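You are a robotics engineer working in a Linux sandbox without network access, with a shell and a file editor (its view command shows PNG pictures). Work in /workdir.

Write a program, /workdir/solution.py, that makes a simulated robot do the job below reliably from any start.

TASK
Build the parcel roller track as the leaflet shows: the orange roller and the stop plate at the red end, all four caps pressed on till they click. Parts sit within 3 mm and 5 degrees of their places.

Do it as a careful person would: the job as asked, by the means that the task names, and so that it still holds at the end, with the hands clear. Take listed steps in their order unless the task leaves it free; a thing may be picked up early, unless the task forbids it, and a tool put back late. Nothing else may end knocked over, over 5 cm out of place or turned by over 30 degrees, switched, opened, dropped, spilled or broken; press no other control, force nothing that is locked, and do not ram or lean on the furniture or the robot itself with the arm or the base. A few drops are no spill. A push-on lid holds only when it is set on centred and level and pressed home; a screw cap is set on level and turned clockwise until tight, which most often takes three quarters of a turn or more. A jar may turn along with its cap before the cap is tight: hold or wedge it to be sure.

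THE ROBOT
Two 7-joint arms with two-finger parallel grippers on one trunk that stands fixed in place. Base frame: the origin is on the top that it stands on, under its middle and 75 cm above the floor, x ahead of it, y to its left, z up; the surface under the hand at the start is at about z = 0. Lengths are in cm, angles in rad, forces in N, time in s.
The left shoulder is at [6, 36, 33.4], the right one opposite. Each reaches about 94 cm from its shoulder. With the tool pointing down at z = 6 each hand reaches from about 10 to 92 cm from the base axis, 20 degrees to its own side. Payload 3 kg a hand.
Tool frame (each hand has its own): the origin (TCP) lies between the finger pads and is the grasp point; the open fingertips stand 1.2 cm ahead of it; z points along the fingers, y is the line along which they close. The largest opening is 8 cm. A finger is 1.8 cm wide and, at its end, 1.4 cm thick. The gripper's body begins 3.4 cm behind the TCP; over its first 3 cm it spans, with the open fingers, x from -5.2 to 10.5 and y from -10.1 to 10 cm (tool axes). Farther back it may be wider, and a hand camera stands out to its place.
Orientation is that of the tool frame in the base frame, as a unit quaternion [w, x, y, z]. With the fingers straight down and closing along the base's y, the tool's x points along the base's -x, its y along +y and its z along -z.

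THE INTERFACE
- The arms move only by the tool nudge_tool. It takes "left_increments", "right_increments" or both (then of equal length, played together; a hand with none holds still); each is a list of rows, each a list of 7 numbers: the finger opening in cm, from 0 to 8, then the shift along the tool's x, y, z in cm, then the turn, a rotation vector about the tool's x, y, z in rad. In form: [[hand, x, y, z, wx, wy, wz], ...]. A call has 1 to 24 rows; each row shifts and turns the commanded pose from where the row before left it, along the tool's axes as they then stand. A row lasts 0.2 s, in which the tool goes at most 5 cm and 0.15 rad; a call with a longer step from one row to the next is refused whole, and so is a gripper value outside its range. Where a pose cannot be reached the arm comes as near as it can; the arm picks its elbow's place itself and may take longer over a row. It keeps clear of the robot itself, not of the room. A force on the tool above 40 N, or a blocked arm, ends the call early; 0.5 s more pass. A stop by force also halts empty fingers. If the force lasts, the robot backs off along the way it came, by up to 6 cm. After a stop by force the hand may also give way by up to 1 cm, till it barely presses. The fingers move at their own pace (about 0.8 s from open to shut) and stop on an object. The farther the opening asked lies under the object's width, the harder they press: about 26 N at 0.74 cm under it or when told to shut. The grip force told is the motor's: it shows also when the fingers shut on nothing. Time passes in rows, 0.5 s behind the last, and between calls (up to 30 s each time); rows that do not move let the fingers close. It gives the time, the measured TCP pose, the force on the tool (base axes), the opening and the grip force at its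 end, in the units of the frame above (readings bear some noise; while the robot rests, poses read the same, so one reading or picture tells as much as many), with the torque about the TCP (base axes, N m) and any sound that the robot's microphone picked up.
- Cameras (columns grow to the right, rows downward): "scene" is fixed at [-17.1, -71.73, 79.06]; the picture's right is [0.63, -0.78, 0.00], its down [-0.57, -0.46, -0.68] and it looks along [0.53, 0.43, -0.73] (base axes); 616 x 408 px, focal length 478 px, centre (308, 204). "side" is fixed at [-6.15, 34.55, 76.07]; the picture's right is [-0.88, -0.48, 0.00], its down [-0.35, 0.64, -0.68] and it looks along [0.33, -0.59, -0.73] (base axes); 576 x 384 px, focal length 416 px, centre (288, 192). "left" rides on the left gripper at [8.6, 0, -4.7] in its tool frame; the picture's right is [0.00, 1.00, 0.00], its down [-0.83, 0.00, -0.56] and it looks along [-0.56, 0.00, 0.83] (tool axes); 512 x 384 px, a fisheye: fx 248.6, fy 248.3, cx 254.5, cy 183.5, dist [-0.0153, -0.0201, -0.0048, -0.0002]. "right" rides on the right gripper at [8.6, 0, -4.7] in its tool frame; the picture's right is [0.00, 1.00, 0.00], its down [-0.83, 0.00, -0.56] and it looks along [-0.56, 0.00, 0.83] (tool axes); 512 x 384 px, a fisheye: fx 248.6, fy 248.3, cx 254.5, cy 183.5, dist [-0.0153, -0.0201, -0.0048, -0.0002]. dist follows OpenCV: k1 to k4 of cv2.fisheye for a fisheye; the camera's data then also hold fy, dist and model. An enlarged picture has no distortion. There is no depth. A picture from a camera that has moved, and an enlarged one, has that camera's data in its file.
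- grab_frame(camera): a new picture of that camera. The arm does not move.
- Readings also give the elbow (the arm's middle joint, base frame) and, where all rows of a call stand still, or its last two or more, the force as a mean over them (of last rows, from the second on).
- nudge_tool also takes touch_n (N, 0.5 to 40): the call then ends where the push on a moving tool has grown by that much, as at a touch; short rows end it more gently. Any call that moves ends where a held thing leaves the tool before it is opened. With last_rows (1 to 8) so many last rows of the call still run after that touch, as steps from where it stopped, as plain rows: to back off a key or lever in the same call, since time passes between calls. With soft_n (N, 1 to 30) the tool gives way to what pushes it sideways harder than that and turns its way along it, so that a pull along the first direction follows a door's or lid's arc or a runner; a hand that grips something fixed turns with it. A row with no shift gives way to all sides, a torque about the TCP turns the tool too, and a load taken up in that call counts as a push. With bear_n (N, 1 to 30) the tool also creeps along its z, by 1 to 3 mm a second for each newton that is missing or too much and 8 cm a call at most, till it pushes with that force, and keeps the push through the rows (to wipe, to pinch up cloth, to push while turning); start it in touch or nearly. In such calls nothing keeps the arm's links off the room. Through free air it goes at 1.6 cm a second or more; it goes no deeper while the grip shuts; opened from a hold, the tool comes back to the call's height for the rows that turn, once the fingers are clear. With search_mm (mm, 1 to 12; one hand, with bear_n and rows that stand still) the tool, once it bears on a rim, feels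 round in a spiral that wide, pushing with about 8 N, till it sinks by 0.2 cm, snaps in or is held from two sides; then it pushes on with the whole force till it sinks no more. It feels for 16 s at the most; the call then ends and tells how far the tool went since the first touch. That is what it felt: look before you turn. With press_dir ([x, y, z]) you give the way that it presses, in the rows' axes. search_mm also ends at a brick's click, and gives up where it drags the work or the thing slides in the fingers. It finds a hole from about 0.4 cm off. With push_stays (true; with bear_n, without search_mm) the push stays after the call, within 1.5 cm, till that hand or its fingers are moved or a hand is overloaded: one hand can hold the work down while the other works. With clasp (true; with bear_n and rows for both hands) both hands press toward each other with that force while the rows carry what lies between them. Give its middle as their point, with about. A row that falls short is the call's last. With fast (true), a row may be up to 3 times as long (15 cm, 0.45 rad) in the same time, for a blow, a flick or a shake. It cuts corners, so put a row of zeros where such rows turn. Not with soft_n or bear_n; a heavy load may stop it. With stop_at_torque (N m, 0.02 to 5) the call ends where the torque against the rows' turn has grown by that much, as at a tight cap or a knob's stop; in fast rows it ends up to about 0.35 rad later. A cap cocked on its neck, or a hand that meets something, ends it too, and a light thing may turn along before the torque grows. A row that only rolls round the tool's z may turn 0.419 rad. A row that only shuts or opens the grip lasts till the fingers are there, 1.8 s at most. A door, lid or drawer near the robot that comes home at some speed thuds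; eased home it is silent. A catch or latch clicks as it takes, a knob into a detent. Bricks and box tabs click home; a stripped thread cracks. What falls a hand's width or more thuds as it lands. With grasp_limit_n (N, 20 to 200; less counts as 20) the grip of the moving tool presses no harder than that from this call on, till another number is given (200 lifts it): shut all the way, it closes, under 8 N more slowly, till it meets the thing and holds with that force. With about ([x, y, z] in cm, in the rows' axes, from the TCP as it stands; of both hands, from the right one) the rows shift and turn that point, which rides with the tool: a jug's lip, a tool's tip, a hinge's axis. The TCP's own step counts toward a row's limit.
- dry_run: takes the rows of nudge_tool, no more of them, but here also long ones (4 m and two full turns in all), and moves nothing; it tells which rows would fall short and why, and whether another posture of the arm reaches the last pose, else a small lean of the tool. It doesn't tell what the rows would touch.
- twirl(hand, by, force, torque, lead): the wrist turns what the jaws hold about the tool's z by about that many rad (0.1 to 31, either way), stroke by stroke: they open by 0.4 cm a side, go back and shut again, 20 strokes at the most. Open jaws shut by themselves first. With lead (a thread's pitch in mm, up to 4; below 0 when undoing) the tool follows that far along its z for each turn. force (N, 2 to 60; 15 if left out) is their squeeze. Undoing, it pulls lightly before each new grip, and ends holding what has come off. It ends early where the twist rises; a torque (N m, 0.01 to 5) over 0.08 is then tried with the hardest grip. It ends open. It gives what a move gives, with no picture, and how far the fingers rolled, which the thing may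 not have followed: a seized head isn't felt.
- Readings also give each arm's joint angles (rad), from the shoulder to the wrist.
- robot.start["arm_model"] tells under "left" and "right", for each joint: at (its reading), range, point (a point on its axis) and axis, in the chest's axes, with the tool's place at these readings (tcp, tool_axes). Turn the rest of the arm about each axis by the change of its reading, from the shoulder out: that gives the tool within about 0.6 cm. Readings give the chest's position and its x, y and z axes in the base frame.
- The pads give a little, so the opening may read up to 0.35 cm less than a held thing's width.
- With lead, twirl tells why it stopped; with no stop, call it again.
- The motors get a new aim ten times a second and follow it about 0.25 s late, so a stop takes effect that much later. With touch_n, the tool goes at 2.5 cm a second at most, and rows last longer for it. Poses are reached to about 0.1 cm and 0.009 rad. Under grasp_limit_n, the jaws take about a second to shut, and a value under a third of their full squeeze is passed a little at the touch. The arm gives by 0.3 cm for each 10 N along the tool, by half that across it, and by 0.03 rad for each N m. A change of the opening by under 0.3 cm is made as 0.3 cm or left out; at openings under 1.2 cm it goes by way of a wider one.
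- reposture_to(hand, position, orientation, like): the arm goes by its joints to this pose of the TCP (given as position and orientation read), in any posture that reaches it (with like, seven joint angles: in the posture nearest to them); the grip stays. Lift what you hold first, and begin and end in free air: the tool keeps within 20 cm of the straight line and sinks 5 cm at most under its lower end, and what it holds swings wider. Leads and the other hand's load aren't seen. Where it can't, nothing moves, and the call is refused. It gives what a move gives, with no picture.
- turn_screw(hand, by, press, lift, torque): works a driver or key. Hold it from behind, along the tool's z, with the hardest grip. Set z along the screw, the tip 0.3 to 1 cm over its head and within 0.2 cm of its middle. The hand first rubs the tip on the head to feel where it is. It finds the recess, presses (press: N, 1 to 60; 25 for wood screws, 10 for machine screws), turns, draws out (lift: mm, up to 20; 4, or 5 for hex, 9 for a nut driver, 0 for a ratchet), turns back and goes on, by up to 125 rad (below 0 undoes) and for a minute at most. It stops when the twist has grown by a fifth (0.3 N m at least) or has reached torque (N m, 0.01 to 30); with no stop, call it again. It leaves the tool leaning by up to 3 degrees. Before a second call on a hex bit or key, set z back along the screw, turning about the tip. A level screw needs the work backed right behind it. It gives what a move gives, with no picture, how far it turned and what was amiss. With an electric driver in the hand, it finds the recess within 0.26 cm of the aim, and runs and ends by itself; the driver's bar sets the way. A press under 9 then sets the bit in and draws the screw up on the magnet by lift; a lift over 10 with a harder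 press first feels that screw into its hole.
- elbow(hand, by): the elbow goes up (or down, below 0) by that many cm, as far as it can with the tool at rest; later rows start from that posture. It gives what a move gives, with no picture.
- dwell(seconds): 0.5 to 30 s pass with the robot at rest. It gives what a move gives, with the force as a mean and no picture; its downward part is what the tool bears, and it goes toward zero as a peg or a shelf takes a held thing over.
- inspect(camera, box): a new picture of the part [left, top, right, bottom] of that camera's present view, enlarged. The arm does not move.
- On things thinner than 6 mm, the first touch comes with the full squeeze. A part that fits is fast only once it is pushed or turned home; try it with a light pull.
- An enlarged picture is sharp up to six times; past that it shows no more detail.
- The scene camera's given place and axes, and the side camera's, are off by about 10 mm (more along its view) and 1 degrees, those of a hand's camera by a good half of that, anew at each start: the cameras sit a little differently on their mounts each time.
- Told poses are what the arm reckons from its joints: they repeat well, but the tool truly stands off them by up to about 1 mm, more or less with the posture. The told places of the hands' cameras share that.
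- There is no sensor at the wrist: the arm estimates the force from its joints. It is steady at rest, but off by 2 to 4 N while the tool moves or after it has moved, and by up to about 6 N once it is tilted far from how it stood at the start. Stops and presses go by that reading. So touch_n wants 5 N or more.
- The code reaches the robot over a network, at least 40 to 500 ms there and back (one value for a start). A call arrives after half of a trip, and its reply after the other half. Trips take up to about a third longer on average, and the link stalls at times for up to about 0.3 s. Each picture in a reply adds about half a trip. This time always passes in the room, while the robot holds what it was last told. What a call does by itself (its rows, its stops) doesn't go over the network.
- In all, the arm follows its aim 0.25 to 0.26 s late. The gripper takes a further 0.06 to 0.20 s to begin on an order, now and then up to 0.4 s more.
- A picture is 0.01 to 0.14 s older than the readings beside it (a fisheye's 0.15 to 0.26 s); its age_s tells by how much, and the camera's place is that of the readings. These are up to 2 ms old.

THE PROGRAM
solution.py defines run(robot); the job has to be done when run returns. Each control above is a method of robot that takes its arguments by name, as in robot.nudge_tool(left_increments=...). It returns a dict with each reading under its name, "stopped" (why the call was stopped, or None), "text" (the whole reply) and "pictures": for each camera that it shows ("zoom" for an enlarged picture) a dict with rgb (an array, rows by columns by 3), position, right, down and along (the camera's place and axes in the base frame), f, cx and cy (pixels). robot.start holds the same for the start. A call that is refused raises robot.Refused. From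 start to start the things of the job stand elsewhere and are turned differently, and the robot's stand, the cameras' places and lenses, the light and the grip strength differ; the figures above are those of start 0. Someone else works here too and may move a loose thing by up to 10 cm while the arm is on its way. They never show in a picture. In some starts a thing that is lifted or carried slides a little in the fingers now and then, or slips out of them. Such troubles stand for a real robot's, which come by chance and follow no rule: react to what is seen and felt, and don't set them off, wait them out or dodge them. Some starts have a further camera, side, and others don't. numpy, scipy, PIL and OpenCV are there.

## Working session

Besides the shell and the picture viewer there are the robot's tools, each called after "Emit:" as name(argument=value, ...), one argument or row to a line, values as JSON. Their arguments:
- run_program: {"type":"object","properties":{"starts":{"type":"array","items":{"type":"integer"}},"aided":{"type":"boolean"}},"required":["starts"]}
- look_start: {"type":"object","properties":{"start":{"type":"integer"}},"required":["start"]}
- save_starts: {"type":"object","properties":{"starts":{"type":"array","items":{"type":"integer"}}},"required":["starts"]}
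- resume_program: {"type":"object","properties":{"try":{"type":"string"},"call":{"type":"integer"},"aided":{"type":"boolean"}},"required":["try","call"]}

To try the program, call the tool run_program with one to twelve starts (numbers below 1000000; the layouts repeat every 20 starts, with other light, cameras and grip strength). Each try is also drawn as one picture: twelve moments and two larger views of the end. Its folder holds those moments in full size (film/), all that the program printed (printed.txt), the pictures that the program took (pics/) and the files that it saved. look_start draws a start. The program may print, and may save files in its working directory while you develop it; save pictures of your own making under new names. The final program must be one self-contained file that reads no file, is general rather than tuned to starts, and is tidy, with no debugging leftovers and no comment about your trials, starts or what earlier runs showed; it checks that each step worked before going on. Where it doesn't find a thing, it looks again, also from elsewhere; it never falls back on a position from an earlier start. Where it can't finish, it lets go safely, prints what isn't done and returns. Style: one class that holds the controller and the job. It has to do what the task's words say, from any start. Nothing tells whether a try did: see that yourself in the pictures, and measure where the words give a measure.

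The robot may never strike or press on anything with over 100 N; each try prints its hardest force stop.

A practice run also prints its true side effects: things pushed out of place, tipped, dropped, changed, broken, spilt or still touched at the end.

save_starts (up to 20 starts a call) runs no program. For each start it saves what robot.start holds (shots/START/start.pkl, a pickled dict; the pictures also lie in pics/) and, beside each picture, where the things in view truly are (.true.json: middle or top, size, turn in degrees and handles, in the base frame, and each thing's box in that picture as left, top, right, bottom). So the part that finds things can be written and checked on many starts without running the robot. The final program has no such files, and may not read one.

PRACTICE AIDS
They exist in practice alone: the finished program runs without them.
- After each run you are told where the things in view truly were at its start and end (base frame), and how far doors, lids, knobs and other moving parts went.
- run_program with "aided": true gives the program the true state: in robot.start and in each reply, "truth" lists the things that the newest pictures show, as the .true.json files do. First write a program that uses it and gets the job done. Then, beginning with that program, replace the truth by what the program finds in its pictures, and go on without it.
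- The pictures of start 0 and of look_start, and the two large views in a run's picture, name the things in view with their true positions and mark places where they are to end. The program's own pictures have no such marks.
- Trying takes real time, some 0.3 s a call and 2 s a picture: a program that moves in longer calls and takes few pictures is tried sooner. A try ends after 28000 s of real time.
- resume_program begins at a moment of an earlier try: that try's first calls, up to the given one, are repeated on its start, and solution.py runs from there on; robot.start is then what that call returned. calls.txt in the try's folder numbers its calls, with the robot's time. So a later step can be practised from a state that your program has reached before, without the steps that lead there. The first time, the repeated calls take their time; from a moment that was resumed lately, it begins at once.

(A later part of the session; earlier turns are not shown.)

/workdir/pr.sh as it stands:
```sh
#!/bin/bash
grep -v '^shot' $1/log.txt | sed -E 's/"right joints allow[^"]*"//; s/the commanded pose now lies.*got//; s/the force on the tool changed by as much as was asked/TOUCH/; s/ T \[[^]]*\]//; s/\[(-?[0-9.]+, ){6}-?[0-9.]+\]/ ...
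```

```bash
cd /workdir && for d in runs/012_start{7,9,12}; do echo == $d; grep -n -m1 -B3 'stops so far' $d/log.txt | grep -v shot | sed -E 's/"right joints allow[^"]*"//' | cut -c1-420; done; for d in runs/011_start1 runs/012_*; do echo -n "$d: "; grep -A2 -E ' carry ' $d/log.txt | grep truth | sed -E 's/.*\[/[/' | tr '\n' ' '; echo; done; grep -h -E 'reach|short' runs/012_*/log.txt | cut -c1-100 | head
```

```text
== runs/012_start7
26-  43.6 carry    [ 17.72 -22.5   10.86] err [0.02 0.   0.06] [ 3.  4. -3.] F [1.3, 0.6, -1.6] T [-0.18, -0.06, 0.0] op 1.39 21.2 [-1.035, 0.56, 1.902, 2.995, -0.859, 1.213, 0.182] []
28-   truth slotted rail [17.7, -23.9, 9.7] 90.0 0
29:  47.8 insert   [ 17.71 -22.56   4.09] err [0.01 0.04 0.59] [-1.  2. -4.] F [0.4, -0.4, -0.4] T [-0.05, 0.03, 0.19] op 1.39 20.7 [-0.86, -0.232, 2.063, 3.018, -0.052, 0.583, -0.363] [, 'stops so far: 1, the hardest at 40 N', 'stopped in row 16 (right hand): the force on the tool passed its limit at 40 N (the readings are from after the stop); the commanded pose is now the measured one']
== runs/012_start9
64- 100.9 carry    [ 23.55 -28.37   6.3 ] err [-0.05 -0.07  0.  ] [-1. -8. -4.] F [-0.8, 2.0, 0.4] T [-0.43, -0.3, 0.11] op 2.39 38.5 [2.171, 0.937, -1.428, 2.936, 1.243, 1.312, -0.569] []
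66-   truth blue roller [23.6, -28.4, 5.9] -90.0 90
67: 103.4 insert   [ 23.51 -28.26   3.68] err [-0.09 -0.06  0.38] [ 1. -6. -4.] F [-0.1, 0.4, 0.8] T [-0.04, 0.04, 0.2] op 2.39 39.5 [2.075, 0.946, -1.283, 2.902, 1.335, 1.276, -0.606] [, 'stops so far: 1, the hardest at 40 N', 'stopped in row 7 (right hand): the force on the tool passed its limit at 40 N (the readings are from after the stop); the commanded pose is now the measured one']
== runs/012_start12
40-  66.9 carry    [ 29.49 -22.52  10.84] err [-0.01 -0.02  0.04] [ 0. -2. -2.] F [-0.6, 0.0, -2.1] T [0.04, 0.06, 0.1] op 1.4 45.4 [-0.597, -0.726, 1.642, 2.85, 0.466, 0.846, -1.117] []
42-   truth slotted rail [29.5, -24.1, 9.8] 90.0 0
43:  71.3 insert   [ 29.42 -22.43   3.87] err [-0.08 -0.03  0.37] [-1. -1. -3.] F [-0.9, -1.6, -2.5] T [-0.07, 0.05, 0.14] op 1.4 44.7 [-0.951, -0.723, 2.059, 2.798, 0.571, 0.644, -1.096] [, 'stops so far: 1, the hardest at 40 N', 'stopped in row 16 (right hand): the force on the tool passed its limit at 40 N (the readings are from after the stop); the commanded pose is now the measured one']
runs/011_start1: [17.7, -23.9, 9.7] 90.0 0 [29.4, -23.9, 9.7] 90.0 0 [23.6, -32.5, 6.0] -90.0 90 [23.6, -28.3, 5.9] -90.0 90 [23.5, -24.0, 6.0] -90.0 90 [23.8, -19.6, 5.9] -90.0 90 [23.6, -15.5, 6.0] -90.0 90 
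runs/012_start10: [17.6, -24.0, 9.7] 90.0 0 [29.5, -23.9, 9.6] 90.0 0 [23.6, -32.6, 5.9] -90.0 90 [23.5, -28.3, 5.9] -90.0 90 [23.6, -24.0, 6.1] -90.0 90 [23.5, -19.5, 5.9] -90.0 90 [23.7, -15.4, 5.9] -90.0 90 
runs/012_start11: [17.7, -24.0, 9.7] 90.0 0 [29.5, -23.9, 9.8] 90.0 0 [23.6, -32.6, 6.0] -90.0 90 [23.6, -28.4, 6.0] -90.0 90 [23.6, -24.0, 5.9] -90.0 90 [23.6, -19.7, 6.0] -90.0 90 [23.6, -15.3, 6.0] -90.0 90 
runs/012_start12: [17.7, -23.9, 9.8] 90.0 0 [29.5, -24.1, 9.8] 90.0 0 [23.6, -32.6, 5.9] -90.0 90 [23.5, -28.3, 5.9] -90.0 90 [23.6, -24.0, 6.1] -90.0 90 [23.7, -19.7, 6.0] -90.0 90 [23.7, -15.5, 5.9] -90.0 90 
runs/012_start2: [17.7, -23.9, 9.7] 90.0 0 [29.4, -23.9, 9.7] 90.0 0 [23.6, -32.5, 5.6] -90.0 90 [23.5, -28.3, 5.9] -90.0 90 [23.5, -24.0, 6.1] -90.0 90 [23.6, -19.6, 5.5] -90.0 89 
runs/012_start3: [17.7, -23.8, 9.8] 90.0 1 [29.5, -24.1, 9.7] 89.0 0 [23.4, -32.3, 5.8] -90.0 90 
runs/012_start4: [25.3, -4.9, 2.0] 179.0 0 
runs/012_start5: [17.7, -24.0, 9.7] 90.0 0 [29.5, -24.1, 9.7] 90.0 0 [23.7, -32.6, 5.7] -90.0 90 [23.6, -28.3, 5.9] -90.0 90 [23.5, -24.0, 5.9] -90.0 90 [23.7, -19.6, 5.9] -90.0 90 [23.7, -15.4, 5.9] -90.0 90 
runs/012_start7: [17.7, -23.9, 9.7] 90.0 0 [29.5, -23.8, 9.8] 90.0 0 [23.6, -32.6, 5.9] -90.0 90 [23.6, -28.4, 5.9] -90.0 90 [23.6, -24.0, 5.9] -90.0 90 [23.6, -19.6, 6.0] -90.0 90 [23.7, -15.3, 6.1] -90.0 90 
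runs/012_start8: [17.7, -23.9, 9.8] 90.0 0 [29.4, -23.9, 9.6] 90.0 1 [23.6, -32.6, 6.0] -90.0 90 [23.6, -28.3, 5.8] -90.0 90 [23.5, -24.0, 5.8] -90.0 90 [23.6, -19.6, 5.9] -90.0 90 [23.6, -15.5, 6.1] -90.0 90 
runs/012_start9: [17.7, -24.0, 9.7] 90.0 0 [29.5, -24.0, 9.7] 90.0 0 [23.7, -32.6, 5.9] -90.0 90 [23.6, -28.4, 5.9] -90.0 90 [23.5, -24.0, 5.9] -90.0 90 [23.7, -19.7, 5.9] -90.0 90 [23.6, -15.4, 5.9] -90.0 90 
```

```bash
cd /workdir; ls; ls runs; cat lib0.py lib1.py
```

```text
ba1.py
cal0.npy
fd2.py
fd3.py
fitdim.py
kin.py
lib0.py
lib1.py
m1.py
m2.py
m3.py
mont.py
off.py
pics
pr.sh
runs
shots
solution.py
start0
t.py
v
002_start5
003_start0
004_start0
005_start0
006_start0
007_start0
008_start0
009_start0
010_start1
010_start10
010_start11
010_start12
010_start2
010_start3
010_start4
010_start5
010_start6
010_start7
010_start8
010_start9
011_start1
012_start10
012_start11
012_start12
012_start2
012_start3
012_start4
012_start5
012_start7
012_start8
012_start9
import numpy as np, cv2, pickle, time
from scipy.spatial.transform import Rotation as Rot
def qR(q): return Rot.from_quat([q[1],q[2],q[3],q[0]]).as_matrix()
def Rq(R):
    q=Rot.from_matrix(R).as_quat(); return [float(q[3]),float(q[0]),float(q[1]),float(q[2])]
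DOWN=np.diag([-1.,1,-1])
def ori(yaw=0,pitch=0,roll=0):
    return Rot.from_euler('z',yaw,degrees=True).as_matrix()@Rot.from_euler('y',pitch,degrees=True).as_matrix()@Rot.from_euler('x',roll,degrees=True).as_matrix()@DOWN
class Dev:
    def __init__(s,robot):
        s.r=robot; s.last=robot.start; s.n=0; s.op={'left':8,'right':8}
    def pose(s,h): return np.array(s.last[h+'_position']),qR(s.last[h+'_orientation'])
    def rows(s,h,p,R,step=4.0,ang=0.14):
        p0,R0=s.pose(h); p=np.array(p,float)
        rv=Rot.from_matrix(R0.T@R).as_rotvec()
        n=int(max(1,np.ceil(np.linalg.norm(p-p0)/step),np.ceil(np.linalg.norm(rv)/ang)))
        out=[];Rc=R0
        for i in range(n):
            d=Rc.T@((p-p0)/n)
            out.append([s.op[h]]+[float(x) for x in d]+[float(x) for x in rv/n]); Rc=Rc@Rot.from_rotvec(rv/n).as_matrix()
        return out
    def go(s,h,p,R,step=4.0,**k):
        rows=s.rows(h,p,R,step)
        for i in range(0,len(rows),24):
            s.last=s.r.nudge_tool(**{h+'_increments':rows[i:i+24]},**k)
            if s.last['stopped']: break
        pp,RR=s.pose(h)
        print('go',h,np.round(p,2),'err',np.round(pp-p,2),np.round(Rot.from_matrix(RR@R.T).as_rotvec(),3),s.last['stopped'],s.last[h+'_joint angles'],s.last[h+'_contact_force'],list(s.last['pictures']),s.last['clock'])
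    def shot(s,cam,name,box=None):
        r=s.r.grab_frame(camera=cam) if box is None else s.r.inspect(camera=cam,box=box)
        pic=r['pictures']['zoom' if box is not None else cam]
        pic=dict(pic); 
        for h in ('left','right'): pic[h+'_pose']=s.pose(h)
        pickle.dump(pic,open(name+'.pkl','wb'))
        cv2.imwrite(name+'.png',pic['rgb'][:,:,::-1])
        print('shot',name,pic['rgb'].shape,pic['f'],r.get('clock'))
        return r
def fish(pic,P):
    P=np.atleast_2d(P)-pic['position']
    x,y,z=P@pic['right'],P@pic['down'],P@pic['along']
    if pic.get('model')!='fisheye':
        return np.c_[pic['cx']+pic['f']*x/z,pic['cy']+pic.get('fy',pic['f'])*y/z]
    r=np.hypot(x,y)+1e-9; th=np.arctan2(r,z); k=pic['dist']
    td=th*(1+k[0]*th**2+k[1]*th**4+k[2]*th**6+k[3]*th**8)
    return np.c_[pic['cx']+pic['f']*td*x/r,pic['cy']+pic['fy']*td*y/r]
def zoom(d,cam,pic,P,half,name):
    u,v=fish(pic,P)[0]
    box=[int(max(0,u-half)),int(max(0,v-half)),int(min(pic['rgb'].shape[1],u+half)),int(min(pic['rgb'].shape[0],v+half))]
    try: return d.shot(cam,name,box)
    except d.r.Refused as e: print('refused',name,box,e)
CAM=np.array([8.65,0,-4.78]); AX=np.array([-0.5614,0,0.8276])
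def look(d,h,target,dist,yaw,pitch,roll=0):
    R=ori(yaw,pitch,roll); p=np.array(target)-R@(CAM+dist*AX)
    d.go(h,p,R); d.last=d.r.dwell(seconds=0.5)
def campic(d,h):
    p,R=d.pose(h)
    return dict(position=p+R@CAM,right=R@[0,1,0],down=R@[-0.8276,0,-0.5614],along=R@AX,f=248.6,fy=248.3,cx=254.5,cy=183.5,dist=[-0.0153,-0.0201,-0.0048,-0.0002],model='fisheye',rgb=np.zeros((384,512,3)))
def zbox(d,h,P,name,m=8):
    uv=fish(campic(d,h),P); lo=uv.min(0)-m; hi=uv.max(0)+m
    box=[int(max(0,lo[0])),int(max(0,lo[1])),int(min(512,hi[0])),int(min(384,hi[1]))]
    try: return d.shot(h,name,box)
    except d.r.Refused as e: print('refused',name,box,e)
def corners(c,s): return np.array([[c[0]+i*s[0]/2,c[1]+j*s[1]/2,c[2]+k*s[2]/2] for i in(-1,1) for j in(-1,1) for k in(-1,1)])
def dry(d,h,wps):
    p0,R0=d.pose(h); rows=[]
    for p,R in wps:
        p=np.array(p,float)
        rows.append([d.op[h]]+list(map(float,R0.T@(p-p0)))+list(map(float,Rot.from_matrix(R0.T@R).as_rotvec())))
        p0,R0=p,R
    try:
        r=d.r.dry_run(**{h+'_increments':rows}); return r
    except d.r.Refused as e: return {'text':'refused '+str(e)}
class M(Dev):
    def __init__(s,robot):
        super().__init__(robot); s.cmd={h:s.pose(h) for h in ('left','right')}
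        s.op={h:min(8,s.last[h+'_opening']) for h in ('left','right')}
        if s.last['right_grip_force']>3: s.op['right']=0
    def path(s,h,wps,step=4.0,ang=0.13,tag='',**k):
        p0,R0=s.cmd[h]; rows=[]
        for p,R in wps:
            p=np.array(p,float); rv=Rot.from_matrix(R0.T@R).as_rotvec()
            n=int(max(1,np.ceil(np.linalg.norm(p-p0)/step),np.ceil(np.linalg.norm(rv)/ang))); Rc=R0
            for i in range(n):
                rows.append([s.op[h]]+[float(x) for x in Rc.T@((p-p0)/n)]+[float(x) for x in rv/n]); Rc=Rc@Rot.from_rotvec(rv/n).as_matrix()
            p0,R0=p,R
        s.cmd[h]=(p0,R0)
        for i in range(0,len(rows),24):
            s.last=s.r.nudge_tool(**{h+'_increments':rows[i:i+24]},**k)
            if s.last['stopped']: s.cmd[h]=s.pose(h); break
        s.show(tag,h,p0,R0)
    def show(s,tag,h='right',p0=None,R0=None):
        pp,RR=s.pose(h); L=s.last
        if p0 is None: p0,R0=s.cmd[h]
        extra=[l for l in L['text'].split('\n') if not l.startswith(('left_','right_','chest','clock'))]
        print(f"{L['clock']:6.1f} {tag:8s}",pp,'err',np.round(pp-p0,2),np.round(1000*Rot.from_matrix(RR@R0.T).as_rotvec()),'F',L[h+'_contact_force'],'T',L[h+'_torque'],'op',L[h+'_opening'],L[h+'_grip_force'],L[h+'_joint angles'],extra)
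    def grip(s,w,h='right',**k):
        s.op[h]=w; s.last=s.r.nudge_tool(**{h+'_increments':[[w,0,0,0,0,0,0]]},**k); s.show('grip',h)
    def truth(s,name,near,cam='right',shot=None):
        r=s.shot(cam,shot) if shot else s.r.grab_frame(camera=cam)
        T=r['truth']; T=T['things'] if isinstance(T,dict) else T
        T=[t for t in T if name in t['name']]
        if not T: print('no',name); return None
        t=min(T,key=lambda t:np.linalg.norm(np.array(t['centre'])-near)); print('   truth',t['name'],t['centre'],t['yaw'],t['tilt']); return t
UP=np.array([0,0,1.])
```

View /workdir/start0/pics/000_scene.png

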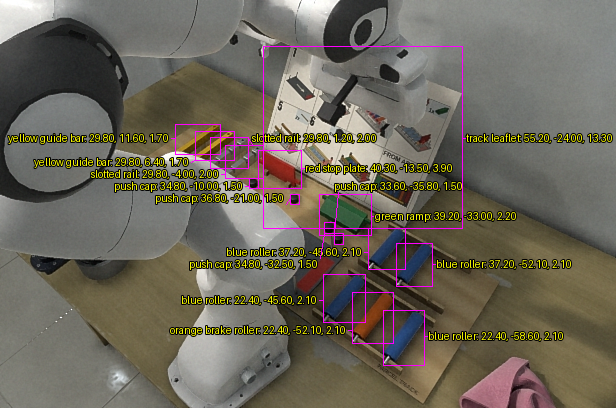

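```bash
cd /workdir; ls runs/012_start2 runs/012_start2/pics | head -120; ls runs/004_start0 runs/006_start0 runs/009_start0 runs/010_start1; cat mont.py; cat m3.py; cat pr.sh
```

```text
runs/012_start2:
cal0.pkl
cal0.png
cal0.truth
cal1.pkl
cal1.png
cal1.truth
cal2.pkl
cal2.png
cal2.truth
cal3.pkl
cal3.png
cal3.truth
cal4.pkl
cal4.png
cal4.truth
cal5.pkl
cal5.png
cal5.truth
calls.txt
film
film.png
final.pkl
final.png
final.truth
log.txt
pics
printed.txt
rail1_done.pkl
rail1_done.png
rail1_done.truth
rail1_held.pkl
rail1_held.png
rail1_held.truth
rail1_pre0.pkl
rail1_pre0.png
rail1_pre0.truth
rail2_done.pkl
rail2_done.png
rail2_done.truth
rail2_held.pkl
rail2_held.png
rail2_held.truth
rail2_pre0.pkl
rail2_pre0.png
rail2_pre0.truth
roll0_held.pkl
roll0_held.png
roll0_held.truth
roll0_pre.pkl
roll0_pre.png
roll0_pre.truth
roll1_held.pkl
roll1_held.png
roll1_held.truth
roll1_pre.pkl
roll1_pre.png
roll1_pre.truth
roll2_held.pkl
roll2_held.png
roll2_held.truth
roll2_pre.pkl
roll2_pre.png
roll2_pre.truth
roll3_held.pkl
roll3_held.png
roll3_held.truth
roll3_pre.pkl
roll3_pre.png
roll3_pre.truth
s_rails.pkl
s_rails.png
s_rails.truth
solution.py
survey.pkl
survey.png
survey.truth

runs/012_start2/pics:
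000_left.json
000_left.png
000_right.json
000_right.png
000_scene.json
000_scene.png
000_side.json
000_side.png
005_right.json
005_right.png
009_zoom.json
009_zoom.png
012_zoom.json
012_zoom.png
016_zoom.json
016_zoom.png
020_zoom.json
020_zoom.png
023_zoom.json
023_zoom.png
027_zoom.json
027_zoom.png
029_zoom.json
029_zoom.png
032_zoom.json
032_zoom.png
038_zoom.json
038_zoom.png
043_zoom.json
043_zoom.png
046_zoom.json
046_zoom.png
051_zoom.json
051_zoom.png
056_zoom.json
056_zoom.png
059_zoom.json
059_zoom.png
064_zoom.json
064_zoom.png
071_zoom.json
runs/004_start0:
barz.pkl
barz.png
base.pkl
base.png
calls.txt
cap.pkl
cap.png
film
film.png
leaf.pkl
leaf.png
panel0.pkl
panel0.png
panel1.pkl
panel1.png
panel2.pkl
panel2.png
panel3.pkl
panel3.png
panel4.pkl
panel4.png
panel5.pkl
panel5.png
panel6.pkl
panel6.png
panel7.pkl
panel7.png
pics
pin0.pkl
pin0.png
pin1.pkl
pin1.png
pin2.pkl
pin2.png
pin3.pkl
pin3.png
printed.txt
rails.pkl
rails.png
rails2.pkl
rails2.png
railz0.pkl
railz0.png
railz1.pkl
railz1.png
railz2.pkl
railz2.png
railz3.pkl
railz3.png
ramp.pkl
ramp.png
ramp2.pkl
ramp2.png
rollers.pkl
rollers.png
rollz.pkl
rollz.png
solution.py
stop.pkl
stop.png
stop2.pkl
stop2.png
text.pkl
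text.png

runs/006_start0:
calls.txt
film
film.png
hand0.pkl
hand0.png
hand1.pkl
hand1.png
hand2.pkl
hand2.png
handf0.pkl
handf0.png
handf1.pkl
handf1.png
handf2.pkl
handf2.png
lb0.pkl
lb0.png
lb1.pkl
lb1.png
lb2.pkl
lb2.png
lb3.pkl
lb3.png
lb4.pkl
lb4.png
lb5.pkl
lb5.png
lf0.pkl
lf0.png
lf1.pkl
lf1.png
lf2.pkl
lf2.png
lf3.pkl
lf3.png
lf4.pkl
lf4.png
lf5.pkl
lf5.png
lrail0.pkl
lrail0.png
lrail1.pkl
lrail1.png
lrail2.pkl
lrail2.png
lrail3.pkl
lrail3.png
lrail4.pkl
lrail4.png
lrail5.pkl
lrail5.png
lrailend0.pkl
lrailend0.png
lrailend1.pkl
lrailend1.png
lrailend2.pkl
lrailend2.png
lrailend3.pkl
lrailend3.png
lrailend4.pkl
lrailend4.png
lrailend5.pkl
lrailend5.png
lramp0.pkl
lramp0.png
lramp1.pkl
lramp1.png
lramp2.pkl
lramp2.png
lramp3.pkl
lramp3.png
lramp4.pkl
lramp4.png
lramp5.pkl
lramp5.png
lstop0.pkl
lstop0.png
lstop1.pkl
lstop1.png
lstop2.pkl
lstop2.png
lstop3.pkl
lstop3.png
lstop4.pkl
lstop4.png
lstop5.pkl
lstop5.png
pics
printed.txt
rb0.pkl
rb0.png
rb1.pkl
rb1.png
rb2.pkl
rb2.png
rb3.pkl
rb3.png
rb4.pkl
rb4.png
rb5.pkl
rb5.png
rb6.pkl
rb6.png
rf0.pkl
rf0.png
rf1.pkl
rf1.png
rf2.pkl
rf2.png
rf3.pkl
rf3.png
rf4.pkl
rf4.png
rf5.pkl
rf5.png
rf6.pkl
rf6.png
rfing0.pkl
rfing0.png
rfing2.pkl
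rfing2.png
rfing4.pkl
rfing4.png
rfing8.pkl
rfing8.png
rpa0.pkl
rpa0.png
rpa1.pkl
rpa1.png
rpa2.pkl
rpa2.png
rpa3.pkl
rpa3.png
rpa4.pkl
rpa4.png
rpa5.pkl
rpa5.png
rpa6.pkl
rpa6.png
rpb0.pkl
rpb0.png
rpb1.pkl
rpb1.png
rpb2.pkl
rpb2.png
rpb3.pkl
rpb3.png
rpb4.pkl
rpb4.png
rpb5.pkl
rpb5.png
rpb6.pkl
rpb6.png
rramp0.pkl
rramp0.png
rramp1.pkl
rramp1.png
rramp2.pkl
rramp2.png
rramp3.pkl
rramp3.png
rramp4.pkl
rramp4.png
rramp5.pkl
rramp5.png
rramp6.pkl
rramp6.png
rroll0.pkl
rroll0.png
rroll1.pkl
rroll1.png
rroll2.pkl
rroll2.png
rroll3.pkl
rroll3.png
rroll4.pkl
rroll4.png
rroll5.pkl
rroll5.png
rroll6.pkl
rroll6.png
rstop0.pkl
rstop0.png
rstop1.pkl
rstop1.png
rstop2.pkl
rstop2.png
rstop3.pkl
rstop3.png
rstop4.pkl
rstop4.png
rstop5.pkl
rstop5.png
rstop6.pkl
rstop6.png
solution.py

runs/009_start0:
bar1_done.pkl
bar1_done.png
bar1_held.pkl
bar1_held.png
bar1_heldz.pkl
bar1_heldz.png
bar1_pre.pkl
bar1_pre.png
bar2_done.pkl
bar2_done.png
bar2_held.pkl
bar2_held.png
bar2_heldz.pkl
bar2_heldz.png
bar2_pre.pkl
bar2_pre.png
calls.txt
cap0_done.pkl
cap0_done.png
cap0_held.pkl
cap0_held.png
cap0_heldz.pkl
cap0_heldz.png
cap0_pre.pkl
cap0_pre.png
cap0_press.pkl
cap0_press.png
cap0_touch.pkl
cap0_touch.png
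cap1_done.pkl
cap1_done.png
cap1_held.pkl
cap1_held.png
cap1_heldz.pkl
cap1_heldz.png
cap1_pre.pkl
cap1_pre.png
cap1_press.pkl
cap1_press.png
cap1_touch.pkl
cap1_touch.png
cap2_done.pkl
cap2_done.png
cap2_held.pkl
cap2_held.png
cap2_heldz.pkl
cap2_heldz.png
cap2_pre.pkl
cap2_pre.png
cap2_press.pkl
cap2_press.png
cap2_touch.pkl
cap2_touch.png
cap3_done.pkl
cap3_done.png
cap3_held.pkl
cap3_held.png
cap3_heldz.pkl
cap3_heldz.png
cap3_pre.pkl
cap3_pre.png
cap3_press.pkl
cap3_press.png
cap3_touch.pkl
cap3_touch.png
film
film.png
final.pkl
final.png
pics
printed.txt
ramp_done.pkl
ramp_done.png
ramp_held.pkl
ramp_held.png
ramp_held0.pkl
ramp_held0.png
ramp_heldz.pkl
ramp_heldz.png
ramp_low.pkl
ramp_low.png
ramp_pre.pkl
ramp_pre.png
solution.py
stop_done.pkl
stop_done.png
stop_held.pkl
stop_held.png
stop_held0.pkl
stop_held0.png
stop_heldz.pkl
stop_heldz.png
stop_pre.pkl
stop_pre.png

runs/010_start1:
cal0.pkl
cal0.png
cal0.truth
cal1.pkl
cal1.png
cal1.truth
cal2.pkl
cal2.png
cal2.truth
cal3.pkl
cal3.png
cal3.truth
cal4.pkl
cal4.png
cal4.truth
cal5.pkl
cal5.png
cal5.truth
calls.txt
film
film.png
final.pkl
final.png
final.truth
pics
printed.txt
rail1_held.pkl
rail1_held.png
rail1_held.truth
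rail1_pre0.pkl
rail1_pre0.png
rail1_pre0.truth
s_rails.pkl
s_rails.png
s_rails.truth
solution.py
survey.pkl
survey.png
survey.truth
import sys
from PIL import Image
def mont(files,out,cols,sc=1):
    ims=[Image.open(f).convert('RGB') for f in files]
    w=max(i.width for i in ims);h=max(i.height for i in ims)
    M=Image.new('RGB',(w*cols,h*((len(ims)+cols-1)//cols)))
    for k,i in enumerate(ims): M.paste(i,((k%cols)*w,(k//cols)*h))
    if sc!=1: M=M.resize((int(M.width*sc),int(M.height*sc)),Image.LANCZOS)
    M.save(out)
if __name__=='__main__':
    mont(sys.argv[4:],sys.argv[1],int(sys.argv[2]),float(sys.argv[3]))
def run(robot):
    np.set_printoptions(precision=2,suppress=True,linewidth=250)
    import sys; sys.stdout=open('log.txt','w',buffering=1)
    d=M(robot); h='right'; known={}
    def allt(name,box=None):
        r=d.shot(h,name,box); T=r['truth']; T=T['things'] if isinstance(T,dict) else T
        pickle.dump(T,open(name+'.truth','wb'))
        return T
    def sync():
        p,R=d.pose(h); pc,Rc=d.cmd[h]
        if np.linalg.norm(p-pc)>.2 or Rot.from_matrix(R@Rc.T).magnitude()>.009: d.cmd[h]=(p,R)
    def near(T,name,P):
        T=[t for t in T if name in t['name']]
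        t=min(T,key=lambda t:np.linalg.norm(np.array(t['centre'])-P)); print('   truth',t['name'],t['centre'],t['yaw'],t['tilt']); return t
    Z=[96,0,416,320]
    d.path(h,[([33,-30,32],ori(0,20))])
    d.path('left',[([40,20,35],ori(0)),([25,60,35],ori(45))])
    d.path(h,[([36,-24,28],ori(0,34))]); T0=allt('survey')
    for i,(yaw,pit,roll,cam) in enumerate([(0,34,0,(27,-24,27)),(0,45,18,(27,-27,24)),(30,20,-20,(24,-15,28)),(95,34,0,(26,-22,27)),(100,58,0,(24,-14,24)),(70,30,22,(32,-24,26))]):
        R=ori(yaw,pit,roll); d.path(h,[(np.array(cam)-R@CAM,R)]); d.last=robot.dwell(seconds=.5); allt('cal%d'%i,[96,24,416,344])
    d.path(h,[([36,4,22],ori(0,34))]); T0=allt('s_rails',Z)
    print([(t['name'],t['centre'],t['yaw']) for t in T0])
    def bar(name,y,px,zseat,tag):
        t=near(T0,name,[29.8,y,2])
        for k in range(3):
            yaw=(t['yaw']+90)%180-90; R=ori(yaw,35); ax=Rot.from_euler('z',yaw,degrees=True).apply([1,0,0])
            P=np.array(t['centre'])+1.5*ax; P[2]=t['foot_top_z'][1]-.3; d.op[h]=3.6
            pass
            d.path(h,[(P*[1,1,0]+[0,0,14],R),(P+[0,0,7],R)],tag='hover'); sync()
            t2=near(allt(tag+'_pre%d'%k,Z),name,t['centre']); mv=np.linalg.norm(np.subtract(t2['centre'],t['centre'])); t=t2
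            if mv<.3: break
            print('MOVED',name,mv)
        d.path(h,[(P,R)],step=1,touch_n=8,tag='down'); d.grip(0)
        R2=ori(90,35); hz=P[2]-t['foot_top_z'][0]; Q=np.array([px,-24+1.5,7.6+0.7+hz])
        d.path(h,[(P*[1,1,0]+[0,0,12.5],R),([27,-20,12.5],R2),(Q+[0,0,0.7],R2),(Q,R2)],step=3,tag='carry')
        t=near(allt(tag+'_held',Z),name,Q)
        if d.last['stopped'] or t['tilt']>1 or np.linalg.norm(np.subtract(t['centre'][:2],[px,-24]))>.45: print('ANOMALY',d.last['text']); return False
        Q[:2]+=np.array([px,-24])-t['centre'][:2]
        d.path(h,[(Q,R2),(Q*[1,1,0]+[0,0,zseat+hz-0.4],R2)],step=0.5,touch_n=12,tag='insert')
        d.grip(3); d.path(h,[(Q+[0,2,0],R2),([28,-20,16],R2)],tag='up'); sync()
        near(allt(tag+'_done',Z),name,Q); return True
    def end():
        d.grip(max(3,d.op[h])); d.path(h,[(d.pose(h)[0]*[1,1,0]+[0,0,16],d.pose(h)[1]),([36,-24,28],ori(0,34))]); print([(t['name'],t['centre'],t['yaw'],t['tilt']) for t in allt('final')])
    if not bar('rail',-4,17.7,1.4,'rail1') or not bar('rail',1.2,29.5,1.4,'rail2'): return end()
    for i,(x,y,u) in enumerate([(22.4,-52.1,8.6),(22.4,-45.6,4.3),(37.2,-45.6,0),(37.2,-52.1,-4.3),(22.4,-58.6,-8.6)]):
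        R=ori(0,28); P=np.array([x,y,2.5]); d.op[h]=4.5; tag='roll%d'%i
        d.path(h,[([30,y,14],R),(P+[1,0,7],R)],tag='hover'); sync()
        t=near(allt(tag+'_pre',Z),'roller',P)
        if np.linalg.norm(t['centre']-P)>.8: print('MOVED roller'); continue
        d.path(h,[(P+[0,0,2],R),(P,R)],step=1,touch_n=8,tag='down'); d.grip(0)
        Q=np.array([23.6,-24-u,6.3])
        d.path(h,[(P+[0,0,3],R),([27,y,10.5],R),([27,Q[1],10.5],R),(Q,R)],step=3,tag='carry')
        t=near(allt(tag+'_held',Z),'roller',Q)
        if d.last['stopped'] or abs(t['tilt']-90)>1 or np.linalg.norm(t['centre']-Q+[0,0,.4])>.35: print('ANOMALY',d.last['text']); return end()
        Q[:2]+=np.array([23.6,-24-u])-t['centre'][:2]
        d.path(h,[(Q,R),(Q*[1,1,0]+[0,0,3.3],R)],step=0.5,touch_n=7,tag='insert')
        d.grip(2.9); d.path(h,[(Q,R),(Q+[4,0,5],R)],step=2,tag='up'); sync()
    end()
#!/bin/bash
grep -v '^shot' $1/log.txt | sed -E 's/"right joints allow[^"]*"//; s/the commanded pose now lies.*got//; s/the force on the tool changed by as much as was asked/TOUCH/; s/ T \[[^]]*\]//; s/\[(-?[0-9.]+, ){6}-?[0-9.]+\]//; s/.stops so far[^]]*N.//' | cut -c1-${2:-230}
```

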